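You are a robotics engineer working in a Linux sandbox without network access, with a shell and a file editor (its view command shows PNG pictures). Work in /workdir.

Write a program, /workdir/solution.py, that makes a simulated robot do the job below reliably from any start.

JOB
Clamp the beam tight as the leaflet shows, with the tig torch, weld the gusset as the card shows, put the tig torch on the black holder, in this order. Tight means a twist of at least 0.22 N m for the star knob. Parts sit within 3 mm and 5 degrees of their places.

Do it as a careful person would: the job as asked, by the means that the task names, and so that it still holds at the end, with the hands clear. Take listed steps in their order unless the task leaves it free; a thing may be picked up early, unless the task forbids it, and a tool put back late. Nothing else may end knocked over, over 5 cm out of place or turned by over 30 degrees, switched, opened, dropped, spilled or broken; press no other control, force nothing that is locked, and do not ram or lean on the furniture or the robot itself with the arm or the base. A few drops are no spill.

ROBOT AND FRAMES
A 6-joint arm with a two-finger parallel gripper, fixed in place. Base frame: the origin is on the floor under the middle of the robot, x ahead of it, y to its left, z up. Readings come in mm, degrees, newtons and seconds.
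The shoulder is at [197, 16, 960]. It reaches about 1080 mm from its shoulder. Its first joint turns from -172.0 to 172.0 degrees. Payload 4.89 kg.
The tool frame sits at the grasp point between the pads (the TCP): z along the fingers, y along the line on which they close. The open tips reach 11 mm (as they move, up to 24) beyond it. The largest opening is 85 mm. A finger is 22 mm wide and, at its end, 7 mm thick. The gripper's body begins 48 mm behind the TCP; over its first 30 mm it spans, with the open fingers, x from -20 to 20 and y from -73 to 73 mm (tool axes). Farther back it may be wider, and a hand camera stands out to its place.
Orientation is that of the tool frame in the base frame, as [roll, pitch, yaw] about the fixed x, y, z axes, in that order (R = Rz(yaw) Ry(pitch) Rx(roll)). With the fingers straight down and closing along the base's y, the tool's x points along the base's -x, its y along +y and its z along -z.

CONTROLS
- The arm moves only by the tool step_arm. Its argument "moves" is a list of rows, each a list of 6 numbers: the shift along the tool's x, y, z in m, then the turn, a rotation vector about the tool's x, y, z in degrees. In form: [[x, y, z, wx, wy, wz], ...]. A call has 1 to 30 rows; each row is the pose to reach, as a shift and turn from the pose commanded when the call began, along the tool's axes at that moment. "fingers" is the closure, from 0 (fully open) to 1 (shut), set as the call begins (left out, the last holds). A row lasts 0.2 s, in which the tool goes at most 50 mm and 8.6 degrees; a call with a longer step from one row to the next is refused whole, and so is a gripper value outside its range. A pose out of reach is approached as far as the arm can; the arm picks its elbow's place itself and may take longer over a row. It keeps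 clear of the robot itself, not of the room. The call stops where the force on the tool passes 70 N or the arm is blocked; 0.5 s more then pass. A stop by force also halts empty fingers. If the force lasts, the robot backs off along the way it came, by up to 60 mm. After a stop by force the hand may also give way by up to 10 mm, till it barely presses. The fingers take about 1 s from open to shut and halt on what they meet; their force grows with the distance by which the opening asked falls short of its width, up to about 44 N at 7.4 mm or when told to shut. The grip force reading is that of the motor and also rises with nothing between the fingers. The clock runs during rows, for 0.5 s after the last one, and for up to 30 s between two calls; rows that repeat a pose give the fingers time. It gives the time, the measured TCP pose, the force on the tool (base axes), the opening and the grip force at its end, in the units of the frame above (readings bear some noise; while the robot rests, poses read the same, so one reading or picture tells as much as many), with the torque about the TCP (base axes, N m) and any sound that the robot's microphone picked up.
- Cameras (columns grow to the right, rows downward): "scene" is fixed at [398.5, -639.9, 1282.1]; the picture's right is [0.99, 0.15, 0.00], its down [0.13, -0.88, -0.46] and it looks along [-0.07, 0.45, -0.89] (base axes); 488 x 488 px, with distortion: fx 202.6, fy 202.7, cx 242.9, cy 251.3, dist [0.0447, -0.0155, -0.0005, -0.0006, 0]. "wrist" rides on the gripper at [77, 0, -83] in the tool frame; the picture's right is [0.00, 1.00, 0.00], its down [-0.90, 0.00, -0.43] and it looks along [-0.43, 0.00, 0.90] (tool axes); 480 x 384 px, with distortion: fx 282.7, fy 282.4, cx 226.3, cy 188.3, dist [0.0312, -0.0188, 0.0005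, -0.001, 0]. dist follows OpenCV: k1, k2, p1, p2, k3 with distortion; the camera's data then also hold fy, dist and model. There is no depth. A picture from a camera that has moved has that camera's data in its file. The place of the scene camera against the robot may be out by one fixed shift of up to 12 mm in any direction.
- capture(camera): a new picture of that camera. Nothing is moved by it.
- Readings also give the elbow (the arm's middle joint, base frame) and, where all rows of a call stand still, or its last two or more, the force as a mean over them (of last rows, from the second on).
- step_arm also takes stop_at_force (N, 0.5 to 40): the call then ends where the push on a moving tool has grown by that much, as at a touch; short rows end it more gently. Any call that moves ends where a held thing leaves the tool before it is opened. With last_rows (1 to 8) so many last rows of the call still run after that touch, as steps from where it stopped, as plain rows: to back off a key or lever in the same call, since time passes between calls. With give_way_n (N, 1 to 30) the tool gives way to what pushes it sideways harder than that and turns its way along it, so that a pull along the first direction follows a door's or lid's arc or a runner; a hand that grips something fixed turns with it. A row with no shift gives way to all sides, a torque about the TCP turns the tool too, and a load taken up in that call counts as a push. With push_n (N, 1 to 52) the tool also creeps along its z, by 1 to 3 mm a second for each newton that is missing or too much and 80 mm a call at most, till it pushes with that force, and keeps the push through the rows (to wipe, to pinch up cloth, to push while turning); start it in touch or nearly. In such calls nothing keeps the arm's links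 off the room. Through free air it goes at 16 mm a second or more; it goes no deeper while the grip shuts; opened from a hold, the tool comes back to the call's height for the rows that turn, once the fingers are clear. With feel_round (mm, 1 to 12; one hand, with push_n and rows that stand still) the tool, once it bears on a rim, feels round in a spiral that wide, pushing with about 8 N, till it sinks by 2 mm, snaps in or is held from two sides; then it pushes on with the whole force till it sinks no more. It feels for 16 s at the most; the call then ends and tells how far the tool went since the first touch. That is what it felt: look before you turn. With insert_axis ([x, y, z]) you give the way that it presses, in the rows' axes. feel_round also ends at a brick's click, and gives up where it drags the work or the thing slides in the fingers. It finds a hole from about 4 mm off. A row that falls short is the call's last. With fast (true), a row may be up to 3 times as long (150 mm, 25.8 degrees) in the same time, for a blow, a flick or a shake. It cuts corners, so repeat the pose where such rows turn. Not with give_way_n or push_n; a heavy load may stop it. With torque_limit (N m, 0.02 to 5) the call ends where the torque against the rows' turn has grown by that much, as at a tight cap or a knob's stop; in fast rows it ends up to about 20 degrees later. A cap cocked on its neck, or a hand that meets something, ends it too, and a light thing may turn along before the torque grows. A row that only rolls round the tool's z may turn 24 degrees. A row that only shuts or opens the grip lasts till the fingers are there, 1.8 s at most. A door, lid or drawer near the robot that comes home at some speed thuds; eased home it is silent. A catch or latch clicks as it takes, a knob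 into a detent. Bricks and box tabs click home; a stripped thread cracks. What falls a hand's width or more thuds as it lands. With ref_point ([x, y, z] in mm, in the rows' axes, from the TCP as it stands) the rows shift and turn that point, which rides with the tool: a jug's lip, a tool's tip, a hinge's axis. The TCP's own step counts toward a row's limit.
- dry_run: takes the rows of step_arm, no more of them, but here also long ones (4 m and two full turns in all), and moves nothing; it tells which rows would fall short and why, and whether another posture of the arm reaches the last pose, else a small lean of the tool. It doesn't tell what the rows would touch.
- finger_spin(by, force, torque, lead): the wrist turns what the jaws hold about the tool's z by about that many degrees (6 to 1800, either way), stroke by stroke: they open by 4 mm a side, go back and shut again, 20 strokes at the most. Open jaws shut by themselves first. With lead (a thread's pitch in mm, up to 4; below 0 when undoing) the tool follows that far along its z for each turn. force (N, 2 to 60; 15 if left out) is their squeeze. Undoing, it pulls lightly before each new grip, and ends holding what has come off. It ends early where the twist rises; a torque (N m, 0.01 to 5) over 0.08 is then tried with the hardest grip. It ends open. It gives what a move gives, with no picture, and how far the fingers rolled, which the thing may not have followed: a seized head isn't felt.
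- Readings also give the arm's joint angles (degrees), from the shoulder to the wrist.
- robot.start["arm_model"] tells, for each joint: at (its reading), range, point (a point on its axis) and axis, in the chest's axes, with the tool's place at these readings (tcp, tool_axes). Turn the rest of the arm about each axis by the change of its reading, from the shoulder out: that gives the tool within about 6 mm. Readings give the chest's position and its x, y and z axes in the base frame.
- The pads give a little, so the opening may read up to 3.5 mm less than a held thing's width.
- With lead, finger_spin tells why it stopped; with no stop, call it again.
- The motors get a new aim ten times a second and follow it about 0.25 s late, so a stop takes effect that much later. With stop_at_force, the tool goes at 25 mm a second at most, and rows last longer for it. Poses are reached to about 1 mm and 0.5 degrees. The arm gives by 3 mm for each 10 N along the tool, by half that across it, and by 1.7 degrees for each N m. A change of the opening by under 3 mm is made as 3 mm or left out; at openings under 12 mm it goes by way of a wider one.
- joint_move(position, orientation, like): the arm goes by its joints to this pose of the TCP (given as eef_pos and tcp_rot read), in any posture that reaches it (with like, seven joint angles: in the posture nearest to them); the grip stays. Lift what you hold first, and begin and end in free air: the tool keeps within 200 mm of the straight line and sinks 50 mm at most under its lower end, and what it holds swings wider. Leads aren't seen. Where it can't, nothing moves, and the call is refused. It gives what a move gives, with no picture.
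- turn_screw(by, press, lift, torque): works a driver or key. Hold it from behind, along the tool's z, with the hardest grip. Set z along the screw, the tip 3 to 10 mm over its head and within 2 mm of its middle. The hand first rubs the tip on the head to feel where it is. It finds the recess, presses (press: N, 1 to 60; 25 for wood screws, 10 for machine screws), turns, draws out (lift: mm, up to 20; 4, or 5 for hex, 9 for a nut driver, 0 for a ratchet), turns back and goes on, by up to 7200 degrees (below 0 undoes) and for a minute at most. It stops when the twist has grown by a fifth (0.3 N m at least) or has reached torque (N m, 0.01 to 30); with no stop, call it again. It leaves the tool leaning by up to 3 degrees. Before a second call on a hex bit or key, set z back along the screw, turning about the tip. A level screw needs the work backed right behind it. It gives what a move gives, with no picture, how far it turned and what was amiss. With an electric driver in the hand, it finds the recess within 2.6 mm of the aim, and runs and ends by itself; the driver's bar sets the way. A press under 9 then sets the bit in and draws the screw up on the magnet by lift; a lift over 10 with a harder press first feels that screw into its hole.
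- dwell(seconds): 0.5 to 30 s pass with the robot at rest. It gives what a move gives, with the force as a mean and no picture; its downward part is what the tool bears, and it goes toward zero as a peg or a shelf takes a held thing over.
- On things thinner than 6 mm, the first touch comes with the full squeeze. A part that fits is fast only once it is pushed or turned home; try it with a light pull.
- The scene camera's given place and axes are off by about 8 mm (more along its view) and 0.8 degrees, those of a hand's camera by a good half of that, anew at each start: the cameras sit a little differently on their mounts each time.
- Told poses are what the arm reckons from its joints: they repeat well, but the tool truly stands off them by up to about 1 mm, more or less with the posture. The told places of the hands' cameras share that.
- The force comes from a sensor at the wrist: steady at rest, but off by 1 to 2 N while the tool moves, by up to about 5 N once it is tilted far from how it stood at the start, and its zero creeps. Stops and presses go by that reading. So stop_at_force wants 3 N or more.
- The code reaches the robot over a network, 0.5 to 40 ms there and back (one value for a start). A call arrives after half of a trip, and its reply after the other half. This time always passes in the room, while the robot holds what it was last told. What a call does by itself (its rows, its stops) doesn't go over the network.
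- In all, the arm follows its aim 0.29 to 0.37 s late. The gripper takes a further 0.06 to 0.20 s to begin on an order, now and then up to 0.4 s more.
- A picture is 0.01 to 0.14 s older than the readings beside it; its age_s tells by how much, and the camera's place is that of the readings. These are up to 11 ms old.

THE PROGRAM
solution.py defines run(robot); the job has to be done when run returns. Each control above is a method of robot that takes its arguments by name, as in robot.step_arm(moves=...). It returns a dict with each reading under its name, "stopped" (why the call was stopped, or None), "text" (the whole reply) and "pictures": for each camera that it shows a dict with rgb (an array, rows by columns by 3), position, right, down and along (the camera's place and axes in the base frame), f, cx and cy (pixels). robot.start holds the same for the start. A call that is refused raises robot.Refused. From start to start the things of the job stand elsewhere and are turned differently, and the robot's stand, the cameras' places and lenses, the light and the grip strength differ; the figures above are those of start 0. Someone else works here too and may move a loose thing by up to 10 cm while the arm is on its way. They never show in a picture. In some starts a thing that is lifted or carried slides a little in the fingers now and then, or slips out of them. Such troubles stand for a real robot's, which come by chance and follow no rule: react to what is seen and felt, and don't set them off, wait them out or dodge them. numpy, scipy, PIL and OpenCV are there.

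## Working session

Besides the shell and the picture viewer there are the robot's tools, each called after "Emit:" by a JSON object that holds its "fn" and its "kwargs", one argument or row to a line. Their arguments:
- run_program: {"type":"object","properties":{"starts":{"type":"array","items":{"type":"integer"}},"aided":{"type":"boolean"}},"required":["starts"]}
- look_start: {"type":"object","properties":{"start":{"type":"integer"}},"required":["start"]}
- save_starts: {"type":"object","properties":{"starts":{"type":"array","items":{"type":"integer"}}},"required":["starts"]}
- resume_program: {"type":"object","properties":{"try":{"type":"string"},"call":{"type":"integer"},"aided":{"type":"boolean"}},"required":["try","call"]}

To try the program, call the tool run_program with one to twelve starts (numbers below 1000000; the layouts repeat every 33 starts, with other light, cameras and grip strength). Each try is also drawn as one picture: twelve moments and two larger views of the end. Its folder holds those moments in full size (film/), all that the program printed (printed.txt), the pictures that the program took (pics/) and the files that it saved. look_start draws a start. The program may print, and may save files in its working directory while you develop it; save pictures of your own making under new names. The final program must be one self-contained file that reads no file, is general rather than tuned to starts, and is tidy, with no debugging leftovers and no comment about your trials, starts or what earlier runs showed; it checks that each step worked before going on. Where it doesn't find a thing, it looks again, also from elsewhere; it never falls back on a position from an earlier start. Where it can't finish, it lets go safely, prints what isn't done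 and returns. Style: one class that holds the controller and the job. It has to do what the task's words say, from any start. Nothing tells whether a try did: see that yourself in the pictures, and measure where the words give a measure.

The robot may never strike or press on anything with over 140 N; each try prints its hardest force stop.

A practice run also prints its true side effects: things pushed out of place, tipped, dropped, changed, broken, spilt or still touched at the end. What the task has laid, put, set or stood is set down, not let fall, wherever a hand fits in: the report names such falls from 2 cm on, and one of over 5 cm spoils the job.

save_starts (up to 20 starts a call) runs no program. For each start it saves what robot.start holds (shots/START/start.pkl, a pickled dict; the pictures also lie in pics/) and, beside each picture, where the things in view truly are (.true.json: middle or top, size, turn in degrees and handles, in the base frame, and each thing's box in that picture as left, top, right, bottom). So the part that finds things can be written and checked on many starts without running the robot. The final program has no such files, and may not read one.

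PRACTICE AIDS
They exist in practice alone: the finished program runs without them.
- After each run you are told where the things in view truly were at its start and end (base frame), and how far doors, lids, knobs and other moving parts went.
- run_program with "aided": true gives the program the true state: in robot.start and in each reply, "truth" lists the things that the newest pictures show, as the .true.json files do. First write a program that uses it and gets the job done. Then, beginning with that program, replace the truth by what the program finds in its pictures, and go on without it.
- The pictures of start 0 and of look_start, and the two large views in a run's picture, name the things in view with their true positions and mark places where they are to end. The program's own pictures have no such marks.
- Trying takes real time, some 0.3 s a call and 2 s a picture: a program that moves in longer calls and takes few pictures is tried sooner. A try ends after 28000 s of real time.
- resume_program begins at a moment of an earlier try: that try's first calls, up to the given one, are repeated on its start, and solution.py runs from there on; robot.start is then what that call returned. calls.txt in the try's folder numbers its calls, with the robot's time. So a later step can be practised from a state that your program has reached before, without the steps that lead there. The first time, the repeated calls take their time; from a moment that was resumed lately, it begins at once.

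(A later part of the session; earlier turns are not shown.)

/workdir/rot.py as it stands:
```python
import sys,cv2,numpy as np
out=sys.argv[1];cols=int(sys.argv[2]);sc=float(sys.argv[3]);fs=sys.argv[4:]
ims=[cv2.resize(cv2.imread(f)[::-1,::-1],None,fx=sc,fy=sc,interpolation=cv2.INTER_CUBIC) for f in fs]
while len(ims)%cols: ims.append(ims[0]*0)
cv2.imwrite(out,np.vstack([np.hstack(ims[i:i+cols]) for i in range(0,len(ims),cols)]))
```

```bash
cd /workdir && cat src/a_geom.py src/b_arm.py src/b2_cell.py
```

```text
"""Builds the short beam in its jig as the leaflet shows, welds the gusset and puts the torch back.

Lengths are in mm, angles in degrees, poses are 4x4 matrices. The jig frame has its origin in the
middle of the plate's top, x across the plate away from the robot, y along it and z up.
"""
from functools import lru_cache
from itertools import combinations, permutations, product
from types import SimpleNamespace as Record

import cv2
import numpy as np
from scipy import ndimage
from scipy.spatial.transform import Rotation

# ---------------------------------------------------------------------------------------- poses


def unit(v):
    v = np.asarray(v, float)
    return v / np.maximum(np.linalg.norm(v, axis=-1, keepdims=True), 1e-9)


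def shift(x=0.0, y=0.0, z=0.0):
    pose = np.eye(4)
    pose[:3, 3] = x, y, z
    return pose


def turn(x=0.0, y=0.0, z=0.0):
    """The turn about a rotation vector."""
    pose = np.eye(4)
    pose[:3, :3] = Rotation.from_rotvec([x, y, z], degrees=True).as_matrix()
    return pose


def inv(pose):
    return np.linalg.inv(pose)


def apply(pose, points):
    return np.asarray(points, float) @ pose[:3, :3].T + pose[:3, 3]


def twist(pose):
    """A pose as its shift and rotation vector."""
    return np.r_[pose[:3, 3], Rotation.from_matrix(pose[:3, :3]).as_rotvec(degrees=True)]


def untwist(six):
    return shift(*six[:3]) @ turn(*six[3:])


def yaw_of(pose):
    return np.degrees(np.arctan2(pose[1, 0], pose[0, 0]))


def wrap(angle, period=360.0):
    return (angle + period / 2) % period - period / 2


def flat(x, y, z, yaw=0.0):
    return shift(x, y, z) @ turn(z=yaw)


def hand(x, y, z, heading=0.0, lean=0.0):
    """A tool pose, fingers down. The camera looks toward heading; lean swings its view down."""
    return flat(x, y, z, heading) @ turn(y=180 + lean)


# --------------------------------------------------------------------------------------- shapes
# A shape is a set of convex solids (as planes) with sample points on their edges. Each sample
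# holds: point, tangent, the normals of the two faces that meet there, and whether it is smooth.


def shape_of(samples, solids, corners):
    return Record(samples=samples, solids=solids, corners=corners, bounds=[(c.min(0), c.max(0)) for c in corners])


def edge(a, b, n1, n2, smooth=0.0, step=2.5):
    a, b = np.asarray(a, float), np.asarray(b, float)
    count = max(1, int(round(np.linalg.norm(b - a) / step)))
    points = a + (np.arange(count)[:, None] + 0.5) / count * (b - a)
    return np.c_[points, np.tile(np.r_[unit(b - a), n1, n2, smooth], (count, 1))]


def loft(rings, smooth=False, step=2.5):
    """The convex solid through a stack of (outline, z); the outlines run counterclockwise."""
    rings = [np.c_[np.asarray(outline, float), np.full(len(outline), z)] for outline, z in rings]
    count = len(rings[0])
    sides = [unit(np.cross(np.roll(lo, -1, 0) - lo, hi - lo)) for lo, hi in zip(rings, rings[1:])]
    faces = [np.tile([0, 0, -1.0], (count, 1)), *sides, np.tile([0, 0, 1.0], (count, 1))]
    samples = []
    for k, ring in enumerate(rings):
        for i in range(count):
            samples.append(edge(ring[i], ring[(i + 1) % count], faces[k][i], faces[k + 1][i], 0, step))
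            if k < len(sides):
                samples.append(edge(ring[i], rings[k + 1][i], sides[k][i - 1], sides[k][i], smooth, step))
    planes = [np.c_[n, (n * ring).sum(1)] for n, ring in zip(sides, rings)]
    planes.append([[0, 0, -1, -rings[0][0, 2]], [0, 0, 1, rings[-1][0, 2]]])
    return shape_of(np.vstack(samples), [np.vstack(planes)], [np.vstack(rings)])


def oblong(x0, x1, y0, y1):
    return [(x0, y0), (x1, y0), (x1, y1), (x0, y1)]


def circle(radius, count=24, x=0.0, y=0.0):
    angles = np.arange(count) * 2 * np.pi / count
    return np.c_[x + radius * np.cos(angles), y + radius * np.sin(angles)]


def box(x0, x1, y0, y1, z0, z1, step=2.5):
    outline = oblong(x0, x1, y0, y1)
    return loft([(outline, z0), (outline, z1)], step=step)


def lathe(profile, x=0.0, y=0.0):
    """A convex solid of revolution from (radius, z) pairs."""
    return loft([(circle(radius, 24, x, y), z) for radius, z in profile], smooth=True)


def marking(radius, z, x=0.0, y=0.0, count=24):
    """A circle on a level face: a painted ring or the mouth of a hole."""
    ring = np.c_[circle(radius, count, x, y), np.full(count, z)]
    samples = [edge(a, b, (0, 0, 1), (0, 0, -1), step=99) for a, b in zip(ring, np.roll(ring, -1, 0))]
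    return shape_of(np.vstack(samples), [], [])


def join(*shapes):
    return shape_of(np.vstack([s.samples for s in shapes]), [p for s in shapes for p in s.solids],
                    [c for s in shapes for c in s.corners])


def placed(shape, pose):
    s, rot = shape.samples, pose[:3, :3]
    samples = np.c_[apply(pose, s[:, :3]), s[:, 3:6] @ rot.T, s[:, 6:9] @ rot.T, s[:, 9:12] @ rot.T, s[:, 12]]
    solids = [np.c_[p[:, :3] @ rot.T, p[:, 3] + p[:, :3] @ rot.T @ pose[:3, 3]] for p in shape.solids]
    return shape_of(samples, solids, [apply(pose, c) for c in shape.corners])


def hidden(points, eye, solids, grow=-0.3):
    """Which points have one of the solids between them and the eye."""
    rays = eye - points
    out = np.zeros(len(points), bool)
    for planes in solids:
        slope = rays @ planes[:, :3].T
        slope[np.abs(slope) < 1e-9] = 1e-9
        reach = (planes[:, 3] + grow - points @ planes[:, :3].T) / slope
        enter = np.where(slope < 0, reach, 0).max(1)
        leave = np.where(slope > 0, reach, 1).min(1)
        out |= np.maximum(enter, 0) < leave
    return out


# ------------------------------------------------------------------------------------ the robot

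SHOULDER = np.array([60.0, 0.0, 960.0])
UPPER_ARM, FOREARM, SIDE_STEP, WRIST_STEP, TOOL_LENGTH = 425.0, 392.0, 134.0, 100.0, 242.0
JOINT_LOW = np.array([-165.0, -90.0, 10.0, -60.0, 20.0, -171.0])
JOINT_HIGH = np.array([165.0, 108.0, 160.0, 265.0, 160.0, 171.0])
FULL_OPENING = 85.0
UP = np.array([0.0, 0.0, 1.0])


def joints_for(tool):
    """The elbow-up joint angles for a tool pose in the base frame, or None if out of reach."""
    x_axis, z_axis = tool[:3, 0], tool[:3, 2]
    wrist = tool[:3, 3] - TOOL_LENGTH * z_axis - SHOULDER
    radius = np.hypot(wrist[0], wrist[1])
    if radius < 2 * SIDE_STEP:
        return None
    pan = np.arctan2(wrist[1], wrist[0]) - np.arcsin(SIDE_STEP / radius)
    out, side = np.array([np.cos(pan), np.sin(pan), 0]), np.array([-np.sin(pan), np.cos(pan), 0])
    step = unit(np.cross(z_axis, side))
    inner = wrist - WRIST_STEP * step
    cosine = ((inner @ out) ** 2 + inner[2] ** 2 - UPPER_ARM ** 2 - FOREARM ** 2) / (2 * UPPER_ARM * FOREARM)
    if abs(cosine) > 1:
        return None
    elbow = np.arccos(cosine)
    lift = np.arctan2(inner @ out, inner[2]) - np.arctan2(FOREARM * np.sin(elbow), UPPER_ARM + FOREARM * cosine)
    pitch = lift + elbow + np.arctan2(step[2], step @ out)
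    roll = np.arctan2(-x_axis @ np.cross(z_axis, step), -x_axis @ step)
    q = np.degrees([pan, lift, elbow, pitch, np.arccos(z_axis @ side), roll])
    return q if np.all((q > JOINT_LOW) & (q < JOINT_HIGH)) else None


def posture(q):
    """The tool pose at these joint angles, and balls (x, y, z, radius) round forearm and wrist."""
    elbow = shift(*SHOULDER) @ turn(z=q[0]) @ turn(y=q[1]) @ shift(z=UPPER_ARM) @ turn(y=q[2])
    wrist = elbow @ shift(z=FOREARM) @ turn(y=-q[3]) @ shift(y=SIDE_STEP)
    flange = wrist @ shift(x=WRIST_STEP) @ turn(x=90 - q[4]) @ turn(y=180) @ turn(z=q[5])
    centres = np.vstack([apply(elbow, [(0, 7, z) for z in np.linspace(0, FOREARM, 8)]),
                         apply(wrist, [(0, -90, 0), (0, -45, 0), (-20, 0, 0), (50, 0, 0)]),
                         apply(flange, [(0, 0, -20), (0, 0, 30), (0, 0, 70)])])
    return flange @ shift(z=TOOL_LENGTH), np.c_[centres, np.full(len(centres), 56.0)]


def tip_depth(opening):
    """How far the fingertips reach beyond the TCP: they swing on links 57 mm long."""
    return np.sqrt(57.1 ** 2 - (opening / 2 - 5.2) ** 2) - 32.8


def hand_blocks(opening):
    """The hand as boxes (x0, x1, y0, y1, z0, z1) in the tool frame, pads first."""
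    y, tip = opening / 2, tip_depth(opening)
    finger = [(-11, 11, y, y + 7.5, tip - 38, tip),
              (-9, 9, y + 7.5, y + 10, tip - 38, tip - 4),
              (-9, 9, y + 10, y + 14, tip - 38, tip - 11),
              (-16, 16, y, y + 35, tip - 62, tip - 38)]
    fingers = [b for x0, x1, y0, y1, z0, z1 in finger
               for b in ((x0, x1, y0, y1, z0, z1), (x0, x1, -y1, -y0, z0, z1))]
    span = min(75, y + 58)
    return fingers + [(-20, 20, -span, span, -100, min(-45, tip - 56)), (-39, 39, -39, 39, -175, -104),
                      (-59, -30, -21, 21, -126, -86), (39, 63, -10, 10, -130, -104),
                      (61, 101, -22, 22, -120, -80)]


def skin(block, step):
    """Points all over the faces of a box."""
    axes = [np.linspace(lo, hi, max(2, int(np.ceil((hi - lo) / step)) + 1))
            for lo, hi in zip(block[::2], block[1::2])]
    points = np.stack(np.meshgrid(*axes), -1).reshape(-1, 3)
    return points[((points == block[::2]) | (points == block[1::2])).any(1)]


@lru_cache(maxsize=None)
def hand_points(opening):
    blocks = hand_blocks(opening)
    return np.vstack([skin(b, 5.5) for b in blocks[:6]] + [skin(b, 12) for b in blocks[6:]])


def clearance(points, shapes, radius=0.0):
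    """The least distance, up to 30 mm, from balls round these points to the shapes."""
    least = 30.0
    reach = np.max(radius) + least
    low, high = points.min(0) - reach, points.max(0) + reach
    radius = np.broadcast_to(radius, len(points))
    for shape in shapes:
        for planes, (lo, hi) in zip(shape.solids, shape.bounds):
            if (lo < high).all() and (hi > low).all():
                gap = np.maximum(lo - points, points - hi).max(1)
                near = gap - radius < least
                if near.any():
                    faces = (points[near] @ planes[:, :3].T - planes[:, 3]).max(1)
                    least = min(least, (np.maximum(faces, gap[near]) - radius[near]).min())
    return least


# ------------------------------------------------------------------------------ the jig and kit

BENCH = -18.0
HOLES = np.array([(50.5, 130), (50.5, -130), (-29.2, 169), (-29.2, -169), (-50.5, 130), (-50.5, -130)])
RINGS = join(*(marking(radius, 0, x, y) for x, y in HOLES for radius in (8.1, 11.4)))
```

```bash
cd /workdir && cat src/c_see.py src/d_job0.py src/run4.py; cat lay.py; cat cal0.py
```

```text
# --------------------------------------------------------------------------------------- seeing
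# A view holds an undistorted picture, the camera's pose and a mask of what the hand leaves free.


def straightened(picture):
    """The picture without lens distortion, scaled so that its light parts are about 1."""
    f, cx, cy = picture["f"], picture["cx"], picture["cy"]
    lens = np.array([[f, 0, cx], [0, picture.get("fy", f), cy], [0, 0, 1]])
    ideal = np.array([[f, 0, cx], [0, f, cy], [0, 0, 1]])
    rgb = np.asarray(picture["rgb"], np.float32)
    maps = cv2.initUndistortRectifyMap(lens, np.asarray(picture.get("dist", np.zeros(5)), float), None, ideal,
                                       rgb.shape[1::-1], cv2.CV_32FC1)
    image = cv2.remap(rgb, *maps, cv2.INTER_CUBIC, borderMode=cv2.BORDER_REPLICATE)
    return cv2.GaussianBlur(image, (0, 0), 0.6) / np.float32(max(np.percentile(rgb[:220].mean(2), 80), 20))


def pixels(view, local):
    """Where points given in the camera's frame lie in the picture."""
    return local[..., :2] / np.maximum(local[..., 2:], 1.0) * view.f + view.centre


def project(view, points):
    return pixels(view, apply(inv(view.pose), points))


def sample(image, uv, outside=0.0):
    """Reads an image at an array of pixel positions with two or more leading axes."""
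    uv = np.asarray(uv, np.float32)
    values = cv2.remap(image, uv.reshape(len(uv), -1, 2), None, cv2.INTER_LINEAR,
                       borderMode=cv2.BORDER_CONSTANT, borderValue=(outside,) * 3)
    return values.reshape(uv.shape[:-1] + image.shape[2:])


def free_mask(view, margin):
    """1 where the picture shows the room, 0 where it shows the hand and along its border."""
    mask = np.zeros(view.image.shape[:2], np.uint8)
    for block in hand_blocks(view.opening)[:9]:
        corners = project(view, apply(view.tool, list(product(block[:2], block[2:4], block[4:]))))
        cv2.fillConvexPoly(mask, cv2.convexHull(np.clip(corners, -3000, 3000).round().astype(np.int32)), 1)
    mask[[0, -1]] = mask[:, [0, -1]] = 1
    return (cv2.distanceTransform(1 - mask, cv2.DIST_L2, 3) > margin).astype(np.float32)


def level_grid(x0, x1, y0, y1, z, step):
    x, y = np.meshgrid(np.arange(x0, x1, step), np.arange(y0, y1, step), indexing="ij")
    return np.stack([x, y, np.full_like(x, z, dtype=float)], -1)


def peaks(score, floor, spacing, most):
    """The indices of the highest local maxima of a map."""
    tops = np.argwhere((score >= ndimage.maximum_filter(score, spacing)) & (score > floor))
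    return [tuple(t) for t in tops[np.argsort(-score[tuple(tops.T)])][:most]]


def edge_matches(view, shape, relative, blockers, reach):
    """Pairs the shape's visible edge samples with the picture's edges up to reach pixels off."""
    s = shape.samples
    eye = inv(relative)[:3, 3]
    first, second = (((eye - s[:, :3]) * s[:, k:k + 3]).sum(1) > 0 for k in (6, 9))
    outline = first != second
    keep = outline | (first & second & (s[:, 12] == 0))
    s, outline = s[keep], outline[keep]
    local = apply(relative, s[:, :3])
    keep = (sample(view.free, pixels(view, local)[None])[0] > 0.99) & (local[:, 2] > 20)
    keep[keep] = ~hidden(s[keep, :3], eye, shape.solids)
    keep[keep] = ~hidden(apply(view.pose, local[keep]), view.pose[:3, 3], blockers, 0.0)
    s, outline, local = s[keep], outline[keep], local[keep]
    if len(s) < 3:
        return None
    uv = pixels(view, local)
    along = pixels(view, local + s[:, 3:6] @ relative[:3, :3].T) - uv
    length = np.linalg.norm(along, axis=1) * local[:, 2] / view.f
    along = unit(along)
    normal = along[:, ::-1] * [1, -1]
    offsets = np.arange(-reach - 1, reach + 1.01, 0.5)
    line = uv[:, None] + offsets[:, None] * normal[:, None]
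    profile = sum(sample(view.image, line + k * along[:, None]) for k in (-1.2, 0, 1.2)) / 3
    slope = np.linalg.norm(profile[:, 2:] - profile[:, :-2], axis=2)
    before, middle, after = slope[:, :-2], slope[:, 1:-1], slope[:, 2:]
    merit = (middle >= before) * (middle > after) * middle ** 0.6 * np.exp(-(offsets[2:-2] / reach) ** 2)
    best = np.arange(len(s)), merit.argmax(1)
    bend = np.maximum(2 * middle[best] - before[best] - after[best], 1e-6)
    offset = offsets[2:-2][best[1]] + np.clip(0.25 * (after[best] - before[best]) / bend, -0.25, 0.25)
    contrast = (merit[best] > 0) * middle[best] ** 2 / (middle[best] ** 2 + 0.03 ** 2)
    return Record(view=view, points=s[:, :3], normal=normal, goal=(uv * normal).sum(1) + offset, offset=offset,
                  contrast=contrast, share=np.minimum(length, 1) * np.where(outline, 1.0, 0.4))


def fit_edges(views, shape, locate, spread, blockers=(), reaches=(5, 4, 2.5, 1.5, 1.5)):
    """Finds the numbers x that lay the shape, at locate(view, x) in each camera, on the pictures' edges.

    spread is how far each number is expected to stray from 0. Also gives the share of the visible
    edges that the pictures bear out, and how many samples were visible.
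    """
    spread = np.asarray(spread, float)
    x = np.zeros(len(spread))
    for reach in reaches:
        found = [edge_matches(v, shape, locate(v, x), blockers, reach) for v in views]
        found = [m for m in found if m]
        if not found:
            return x, 0.0, 0.0

        def misfit(numbers):
            return np.concatenate([(pixels(m.view, apply(locate(m.view, numbers), m.points)) * m.normal).sum(1) - m.goal
                                   for m in found])

        share = np.concatenate([m.share for m in found])
        trust = share * np.concatenate([m.contrast for m in found])
        start = misfit(x)
        slopes = np.stack([(misfit(x + d) - start) / 0.01 for d in np.diag(0.01 * spread)], 1)
        step = np.zeros(len(x))
        for _ in range(4):
            weight = trust / (1 + ((start + slopes @ step) / (0.35 * reach)) ** 2)
            step = -np.linalg.solve(slopes.T * weight @ slopes + np.eye(len(x)), slopes.T * weight @ start + x / spread)
        x = x + step * spread
    return x, trust @ np.exp(-(start + slopes @ step) ** 2) / share.sum(), share.sum()


def fit_pose(views, shape, pose, spread, blockers=(), reaches=(5, 4, 2.5, 1.5, 1.5)):
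    """Refines a pose; spread gives the leeway of its own three shifts and three turns."""
    loose = np.flatnonzero(spread)
    moved = lambda x: pose @ untwist(np.bincount(loose, x, 6))
    x, support, seen = fit_edges(views, shape, lambda view, x: inv(view.pose) @ moved(x),
                                 np.asarray(spread, float)[loose], blockers, reaches)
    return Record(pose=moved(x), support=support, seen=seen)


def ring_spots(view, middle, reach=420):
    """Where yellow rings with a dark middle lie on the level plane through a point."""
    step = 1.5
    grid = level_grid(middle[0] - reach, middle[0] + reach, middle[1] - reach, middle[1] + reach, middle[2], step)
    uv = project(view, grid)
    level = sample(view.image, uv)
    yellow = level[..., :2].min(2) - 0.6 * level[..., 2]
    radius = np.hypot(*np.mgrid[-10:11, -10:11]) * step
    pattern = np.where(radius < 5.5, -1.0, (radius > 8) & (radius < 11.5)).astype(np.float32)
    score = np.pad(cv2.matchTemplate(yellow, cv2.GaussianBlur(pattern, (0, 0), 1), cv2.TM_CCOEFF_NORMED), 10)
    score *= ndimage.minimum_filter(sample(view.free, uv), 13) > 0.5
    return np.array([grid[p] for p in peaks(score, 0.55, 11, 16)]).reshape(-1, 3)


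def jig_from_spots(spots, eye):
    """The jig pose that puts most holes on the spots, and their number."""
    holes, marks = HOLES @ [1, 1j], spots[:, :2] @ [1, 1j]
    best = (0, 0, None)
    for (i, j), (a, b) in product(combinations(range(len(holes)), 2), permutations(marks, 2)):
        scale = (b - a) / (holes[j] - holes[i])
        if not 0.85 < abs(scale) < 1.15:
            continue
        misses = np.abs((a + scale * (holes - holes[i]))[:, None] - marks)
        hit = misses.min(1) < 3.5
        scale, origin = np.polyfit(holes[hit], marks[misses.argmin(1)[hit]], 1)
        if (hit.sum(), -misses.min(1)[hit].sum()) > best[:2]:
            middle = eye + (np.array([origin.real, origin.imag, spots[0, 2]]) - eye) / abs(scale)
            best = hit.sum(), -misses.min(1)[hit].sum(), flat(*middle, np.angle(scale, deg=True))
    return best[2], best[0]


class Unfinished(Exception):
    pass


class WeldJob:
    def __init__(self, robot):
        self.robot = robot
        self.reply = robot.start
        self.frame = np.eye(4)
        self.aim = self.tool()
        self.mounts = []
        self.correction = np.eye(4)
        self.margin = 20

    def tool(self):
        pose = shift(*self.reply["eef_pos"])
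        pose[:3, :3] = Rotation.from_euler("xyz", self.reply["tcp_rot"], degrees=True).as_matrix()
        return inv(self.frame) @ pose

    def joints(self, pose):
        return joints_for(self.frame @ pose)

    def send(self, poses, **options):
        for first in range(0, len(poses), 20):
            batch = poses[first:first + 20]
            rows = [(twist(inv(self.aim) @ p) * [0.001, 0.001, 0.001, 1, 1, 1]).tolist() for p in batch]
            self.reply = self.robot.step_arm(moves=rows, **options)
            if self.reply["stopped"] or "out of reach" in self.reply["text"]:
                print("stopped", self.reply["text"])
                self.aim = self.tool()
                return False
            self.aim = batch[-1]
        return True

    def travel(self, goal):
        q0, q1 = joints_for(self.frame @ self.aim), self.joints(goal)
        for count in range(1, 200):
            poses = [self.aim] + [inv(self.frame) @ posture(q0 + (q1 - q0) * k / count)[0] for k in range(1, count + 1)]
            steps = np.array([twist(inv(a) @ b) for a, b in zip(poses, poses[1:])])
            if np.linalg.norm(steps[:, :3], axis=1).max() < 45 and np.linalg.norm(steps[:, 3:], axis=1).max() < 8:
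                break
        self.send(poses[1:] + [goal])

    def look(self):
        picture = self.robot.capture(camera="wrist")["pictures"]["wrist"]
        told = shift(*picture["position"])
        told[:3, :3] = Rotation.from_matrix(np.array([picture[k] for k in ("right", "down", "along")]).T).as_matrix()
        told = inv(self.frame) @ told
        self.mounts.append(inv(self.tool()) @ told)
        view = Record(image=straightened(picture), f=picture["f"], centre=np.array([picture["cx"], picture["cy"]]),
                      pose=told @ self.correction, tool=told @ inv(mean_pose(self.mounts)), opening=self.reply["width"])
        view.free = free_mask(view, self.margin)
        return view

    def radial(self, point):
        """The heading that points from the shoulder to a point."""
        out = np.asarray(point) - apply(inv(self.frame), SHOULDER)
        return np.degrees(np.arctan2(out[1], out[0]))

    def viewpoint(self, point, distance, heading=None, lean=10):
        heading = self.radial(point) if heading is None else heading
        for slant in range(lean, -55, -5):
            pose = hand(*point, heading, slant) @ shift(*(-distance * SIGHT - CAMERA))
            if self.joints(pose @ shift(z=-10)) is not None and self.joints(pose) is not None:
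                return pose
        return None

    def find_jig(self):
        bearing = self.radial(self.aim[:3, 3])
        for radius, heading in product((720, 560, 880), sorted((0, -25, 25, -50, 50), key=lambda h: abs(h - bearing))):
            point = apply(flat(SHOULDER[0], 0, 760, heading), (radius, 0, 0))
            for needed in (3, 6):
                self.travel(self.viewpoint(point, 420 if needed == 3 else 380, heading))
                view = self.look()
                jig, count = jig_from_spots(ring_spots(view, point), view.pose[:3, 3])
                print("jig", count, None if jig is None else twist(jig).round(1))
                if count >= 5:
                    return jig
                if count < needed:
                    break
                point, heading = jig[:3, 3], yaw_of(jig)
        raise Unfinished("the jig wasn't found")

    def move_frame(self, pose):
        self.frame, self.aim = self.frame @ pose, inv(pose) @ self.aim

    def calibrate(self):
        views = []
        for y, heading, lean in ((140, 0, 20), (140, -90, 0), (130, 90, 0), (-130, 90, 0), (-130, -90, 0), (-140, 0, -20)):
            pose = self.viewpoint((-10, y, 0), 215, heading, lean)
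            if pose is not None:
                self.travel(pose)
                views.append(self.look())
        split = lambda x: (flat(*x[:4]), untwist(x[4:]))
        x, support, _ = fit_edges(views, RINGS, lambda v, x: inv(v.pose @ split(x)[1]) @ split(x)[0],
                                  [8, 8, 8, 1.5, 5, 5, 6, 0.6, 0.6, 0.6], reaches=(12, 9, 6, 4, 2.5, 1.5, 1.5))
        print("calib", x.round(2), support)
        self.move_frame(split(x)[0])
        self.correction, self.margin = split(x)[1], 3


def mean_pose(poses):
    return poses[0] @ untwist(np.mean([twist(inv(poses[0]) @ p) for p in poses], 0))


CAMERA = np.array([77.0, 0.0, -83.0])
SIGHT = unit([-0.25, 0.0, 0.97])
import pickle
class Dev(WeldJob):
    def __init__(s,robot):
        super().__init__(robot); s.log=[]; s.tag=''
        cap=robot.capture
        class R:
            def __getattr__(_,k): return getattr(robot,k)
            def capture(_,camera):
                o=cap(camera=camera)
                s.log.append(dict(tag=s.tag,pic=o['pictures'][camera],reply={k:v for k,v in s.reply.items() if k not in('pictures','truth')},truth=o.get('truth'),frame=s.frame,corr=s.correction))
                return o
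        s.robot=R()
def run(robot):
    np.set_printoptions(suppress=True,linewidth=200)
    a=Dev(robot); a.tag='find'
    a.move_frame(a.find_jig()); a.tag='cal'
    a.calibrate(); a.tag='survey'
    for i,x in enumerate((-180,-20,140)):
        ys=np.linspace(-420,500,7) if i!=1 else np.linspace(-343,423,6)[::-1]
        for y in ys:
            a.travel(a.viewpoint((x,y,BENCH),300)); a.look()
    pickle.dump(a.log,open('log.pkl','wb'))
import json,pickle,sys,numpy as np,cv2
def layout(s):
    T={}
    for ss in (s%33,s%33+33):
      for c in('scene','wrist'):
        try: th=json.load(open(f'/workdir/shots/{ss}/pics/000_{c}.true.json'))['things']
        except FileNotFoundError: continue
        for t in th:
            if 'centre' in t and t['name']!='tig torch lead': T[(t['name'],tuple(t['centre']))]=t
    tt=[t for t in T.values() if t['name']=='tig torch'][0]
    a=np.radians(tt['yaw']+90);R=np.array([[np.cos(a),-np.sin(a)],[np.sin(a),np.cos(a)]])
    O=np.array(tt['centre'][:2])+R@[157.3,298.2]
    return O,a,R,list(T.values())
if __name__=='__main__':
    im=np.full((700,1400,3),255,np.uint8)
    P=lambda p:(int(700-p[1]),int(350-p[0]))
    def rect(c,sz,yaw,col):
        a=np.radians(yaw);R=np.array([[np.cos(a),-np.sin(a)],[np.sin(a),np.cos(a)]])
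        cv2.polylines(im,[np.array([P(c+R@(np.array(k)*sz[:2]/2)) for k in[(1,1),(1,-1),(-1,-1),(-1,1)]])],True,col,1)
    col={'locating pin':(255,0,0),'short square tube':(200,200,200),'flat bar':(150,200,150),'channel rib':(0,0,0),'gusset':(200,0,200),'clamp strap':(0,200,220),'star knob':(0,0,255),'tig torch':(255,150,0)}
    rect(np.zeros(2),np.array([152,400]),0,(0,100,100));rect(np.array([46,329.5]),np.array([88,157]),0,(0,100,200));rect(np.array([-126.5,20]),np.array([33,242]),0,(0,100,200))
    rng={}
    for s in range(33):
        O,a,R,T=layout(s)
        for t in T:
            p=(np.array(t['centre'][:2])-O)@R
            rng.setdefault(t['name'],[]).append(p)
            rect(p,np.array(t['size']),t['yaw']-np.degrees(a),col[t['name']])
            if t['tilt']: cv2.circle(im,P(p),14,(0,160,0),2); cv2.putText(im,str(s),P(p+[10,-14]),0,.6,(0,120,0),2)
        print(s,O.round(),round(np.degrees(a)),end=' | ')
    print()
    for k,v in rng.items(): print(k,np.min(v,0).round(),np.max(v,0).round())
    cv2.imwrite('v/b.png',im)
from camu import *
import glob
from scipy.optimize import least_squares
from scipy.spatial.transform import Rotation as Rot
from scipy import ndimage as ndi
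fs=sorted(glob.glob('runs/005_start1/pics/*wrist.png'))
fs=[fs[0]]+fs[12:]
cams=[Cam(f) for f in fs]
c=Cam(fs[1])
f=lambda x,y:(479.5-x/2,383.5-(y-768)/2)
P=np.array([c.onz(*f(*p),760) for p in[(229,1216),(305,1257),(305,1061),(888,1213),(811,1255),(810,1058)]])
print(P)
def ring(c,p):
    res=0.25
    im=c.plane(p+[-18,-18,0],[1,0,0],[0,1,0],36.01,36.01,res).astype(float)
    uv=c.proj(p)
    if not(25<uv[0]<455 and 25<uv[1]<359): return None
    y=(im[...,2]+im[...,1])/2-im[...,0]
    ctr=np.array([0.,0.])
    a=np.linspace(0,2*np.pi,48,endpoint=False);d=np.c_[np.cos(a),np.sin(a)]
    X,Y=np.meshgrid(np.arange(-14,14.1,res),np.arange(-14,14.1,res));r=np.hypot(X,Y)
    t=((r>8.5)&(r<11.5)).astype(np.float32)
    m=cv2.matchTemplate(y.astype(np.float32),t,cv2.TM_CCOEFF_NORMED)
    _,mx,_,l=cv2.minMaxLoc(m)
    if mx<0.6: return None
    ctr=np.array(l)*res-4
    rr=np.arange(6.5,14,0.1)
    for it in range(2):
        pts=ctr+d[:,None]*rr[:,None]
        v=ndi.map_coordinates(ndi.gaussian_filter(y,1.5),[(pts[...,1]+18)/res,(pts[...,0]+18)/res],order=1)
        g=np.gradient(v,axis=1)
        ri=rr[g.argmax(1)];ro=rr[g.argmin(1)]
        rm=(ri+ro)/2
        s=least_squares(lambda q:rm-q[2]-d@q[:2],[0,0,10],loss='cauchy',f_scale=0.1).x
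        ctr=ctr+s[:2]
    return c.proj(p+[*ctr,0]),mx,np.median(ri),np.median(ro)
obs=[]
for i,c in enumerate(cams):
    for j,p in enumerate(P):
        r=ring(c,p)
        if r: obs.append((i,j,r[0])); 
        if r and j==1: print(i,j,np.round(r[1:],2))
def fix(c,q):
    import copy
    c=copy.copy(c); c.p=c.p+c.R.T@q[:3]; c.R=Rot.from_rotvec(q[3:6],degrees=True).as_matrix()@c.R; return c
def res(q):
    cs=[fix(c,q) for c in cams]; Q=np.c_[q[7:].reshape(6,2),np.full(6,q[6])]
    return np.r_[np.concatenate([cs[i].proj(Q[j])-uv for i,j,uv in obs]),q[:3]/5*0.2,q[3:6]/.5*.2]
s=least_squares(res,np.r_[np.zeros(6),760,P[:,:2].ravel()])
print(len(obs),s.x[:7].round(2),s.x[7:].reshape(6,2).round(2),np.std(s.fun))
for (i,j,uv),e in zip(obs,s.fun[:-6].reshape(-1,2)): print(i,j,e.round(2),end='; ')
np.save('he1.npy',s.x)
```

View /workdir/start0/pics/000_scene.png

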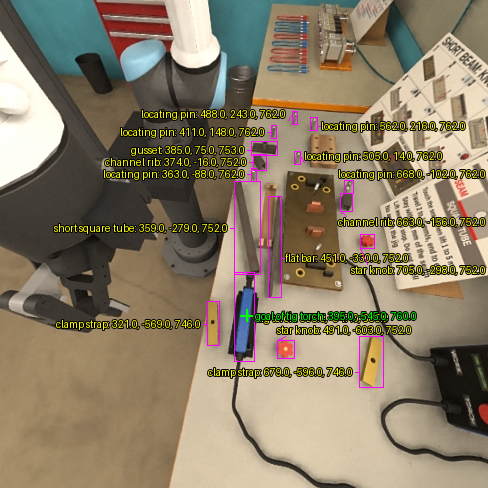

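```bash
cd /workdir && ls runs runs/010_start0 runs/010_start0/pics | head -120; cat mont.py; cat camu.py; cat m1.py; ls v
```

```text
runs:
002_start1
004_start1
005_start1
006_start2
006_start4
007_start5
008_start7
009_start2
009_start31
010_start0
010_start10
010_start11
010_start13
010_start17
010_start20
010_start21
010_start24
010_start30
010_start34
010_start36
010_start37

runs/010_start0:
calls.txt
film
film.png
log.pkl
pics
printed.txt
solution.py

runs/010_start0/pics:
000_scene.json
000_scene.png
000_wrist.json
000_wrist.png
002_wrist.json
002_wrist.png
004_wrist.json
004_wrist.png
007_wrist.json
007_wrist.png
009_wrist.json
009_wrist.png
012_wrist.json
012_wrist.png
016_wrist.json
016_wrist.png
019_wrist.json
019_wrist.png
021_wrist.json
021_wrist.png
024_wrist.json
024_wrist.png
028_wrist.json
028_wrist.png
030_wrist.json
030_wrist.png
034_wrist.json
034_wrist.png
036_wrist.json
036_wrist.png
039_wrist.json
039_wrist.png
041_wrist.json
041_wrist.png
043_wrist.json
043_wrist.png
046_wrist.json
046_wrist.png
048_wrist.json
048_wrist.png
050_wrist.json
050_wrist.png
053_wrist.json
053_wrist.png
055_wrist.json
055_wrist.png
057_wrist.json
057_wrist.png
060_wrist.json
060_wrist.png
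062_wrist.json
062_wrist.png
064_wrist.json
064_wrist.png
067_wrist.json
067_wrist.png
069_wrist.json
069_wrist.png
071_wrist.json
071_wrist.png
074_wrist.json
074_wrist.png
076_wrist.json
076_wrist.png
078_wrist.json
078_wrist.png
081_wrist.json
081_wrist.png
083_wrist.json
083_wrist.png
import sys,cv2,numpy as np
def mont(files,out,cols,scale=1.0):
    ims=[cv2.imread(f) for f in files]
    ims=[cv2.resize(i,None,fx=scale,fy=scale,interpolation=cv2.INTER_CUBIC) for i in ims]
    h=max(i.shape[0] for i in ims);w=max(i.shape[1] for i in ims)
    rows=(len(ims)+cols-1)//cols
    M=np.zeros((rows*h,cols*w,3),np.uint8)
    for k,i in enumerate(ims):
        M[k//cols*h:k//cols*h+i.shape[0],k%cols*w:k%cols*w+i.shape[1]]=i
        cv2.putText(M,files[k][-32:],(k%cols*w+3,k//cols*h+14),0,0.45,(0,255,255),1)
    cv2.imwrite(out,M)
if __name__=='__main__':
    mont(sys.argv[4:],sys.argv[1],int(sys.argv[2]),float(sys.argv[3]))
import json,numpy as np,cv2
class Cam:
    def __init__(s,f):
        f=f.replace('.png','')
        d=json.load(open(f+'.json')); s.d=d; s.img=cv2.imread(f+'.png')
        s.p=np.array(d['position']); s.R=np.array([d['right'],d['down'],d['along']])
        s.K=np.array([[d['f'],0,d['cx']],[0,d['fy'],d['cy']],[0,0,1]]); s.D=np.array(d['dist'],float)
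    def ray(s,u,v):
        x=cv2.undistortPoints(np.array([[[u,v]]],float),s.K,s.D)[0,0]
        r=s.R.T@np.array([*x,1]); return r/np.linalg.norm(r)
    def onz(s,u,v,z):
        r=s.ray(u,v); return s.p+r*(z-s.p[2])/r[2]
    def proj(s,P):
        P=np.asarray(P,float); q=(P-s.p)@s.R.T
        x=q[...,0]/q[...,2];y=q[...,1]/q[...,2];r2=x*x+y*y
        k1,k2,p1,p2,k3=s.D; g=1+k1*r2+k2*r2*r2
        return np.stack([(x*g+2*p1*x*y+p2*(r2+2*x*x))*s.K[0,0]+s.K[0,2],(y*g+p1*(r2+2*y*y)+2*p2*x*y)*s.K[1,1]+s.K[1,2]],-1)
    def plane(s,o,ex,ey,w,h,res):
        X,Y=np.meshgrid(np.arange(0,w,res),np.arange(0,h,res))
        P=np.array(o)+X[...,None]*np.array(ex)+Y[...,None]*np.array(ey)
        uv=s.proj(P).astype(np.float32)
        return cv2.remap(s.img,uv[...,0],uv[...,1],cv2.INTER_CUBIC)
def tri(obs):
    A=np.zeros((3,3));b=np.zeros(3)
    for c,u,v in obs:
        r=c.ray(u,v);M=np.eye(3)-np.outer(r,r);A+=M;b+=M@c.p
    return np.linalg.solve(A,b)
from camu import *
import glob,copy
from scipy.spatial.transform import Rotation as Rot
q=np.load('he1.npy')
def fix(c,q=q):
    c=copy.copy(c); c.p=c.p+c.R.T@q[:3]; c.R=Rot.from_rotvec(q[3:6],degrees=True).as_matrix()@c.R; return c
fs=sorted(glob.glob('runs/005_start1/pics/*wrist.png'))
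C=[fix(Cam(f)) for f in fs]
O=np.array([752.35,-198.75,758]); th=np.radians(0.04); J=np.array([[np.cos(th),-np.sin(th),0],[np.sin(th),np.cos(th),0],[0,0,1]])
def px(i,x,y): return (C[i],479.25-(x%960)/2,383.25-(y%768)/2)
def T(*a): 
    P=tri([px(*b) for b in a]); return ((P-O)@J).round(1)
if __name__=='__main__':
    print('stud L top',T((13,1648,1075),(14,152,312),(18,1632,920)))
    print('stud R top',T((15,1516,303),(16,548,922),(12,809,1136)))
    print('blockL near-outer top',T((13,1440,1177),(14,48,411),(18,1436,1071)))
    print('blockL near-inner top',T((13,1500,1177),(14,110,411),(18,1496,1071)))
    print('blockL far-inner top',T((13,1500,1008),(14,108,240),(18,1490,947)))
    print('copperL near-inner',T((13,1888,1174),(14,476,408),(17,1437,1061)))
    print('copperL far-inner',T((13,1886,1000),(14,474,236),(17,1437,934)))
    print('copperL near-outer',T((13,1843,1174),(14,432,408),(17,1392,1061)))
    print('copper stop near',T((14,404,366),(17,1366,1012)))
    print('bar stop',T((13,1380,1031),(18,1385,955)),T((13,1380,947),(18,1387,903)))
    for p in[(13,1292,1377),(13,1289,877),(15,1821,606),(13,1332,1336),(15,1488,159),(15,1569,159)]:
        c,u,v=px(*p); print(((c.onz(u,v,758)-O)@J).round(1))
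    print('rack',[((px(*p)[0].onz(*px(*p)[1:],z)-O)@J).round(1) for p,z in[((21,196,1085),740),((21,675,1085),740),((21,168,1052),762),((21,688,1052),762),((21,657,853),762)]])
    print(T((21,688,1052),(20,1655,33)),T((21,602,1000),(20,1590,3)))
    print('barrack',T((22,1070,1135),(19,655,368)),T((22,1092,1060),(19,647,305)),T((22,1101,1039),(19,647,272)),T((22,1907,1128),(12,755,1434)))
    print('pin top',T((20,1563,68),(21,554,1194)))
    print('boss top',T((20,1467,365),(19,-3+960*0+3,362)))
    # leaflet from above
    c=C[11]
    src=np.float32([[1074,341],[1737,329],[1747,582],[1073,600]])
    src=np.float32([[479.25-(x-960)/2,383.25-y/2] for x,y in src])
    H=cv2.getPerspectiveTransform(src,np.float32([[0,0],[1600,0],[1600,600],[0,600]]))
    cv2.imwrite('v/a.png',cv2.warpPerspective(c.img,H,(1600,600),flags=cv2.INTER_CUBIC))
a.png
b.png
c.png
```

```bash
cd /workdir && python3 rot.py v/a.png 4 1.0 $(ls runs/010_start10/pics/*wrist.png | tail -20 | head -16)
```

```text
(no output)
```

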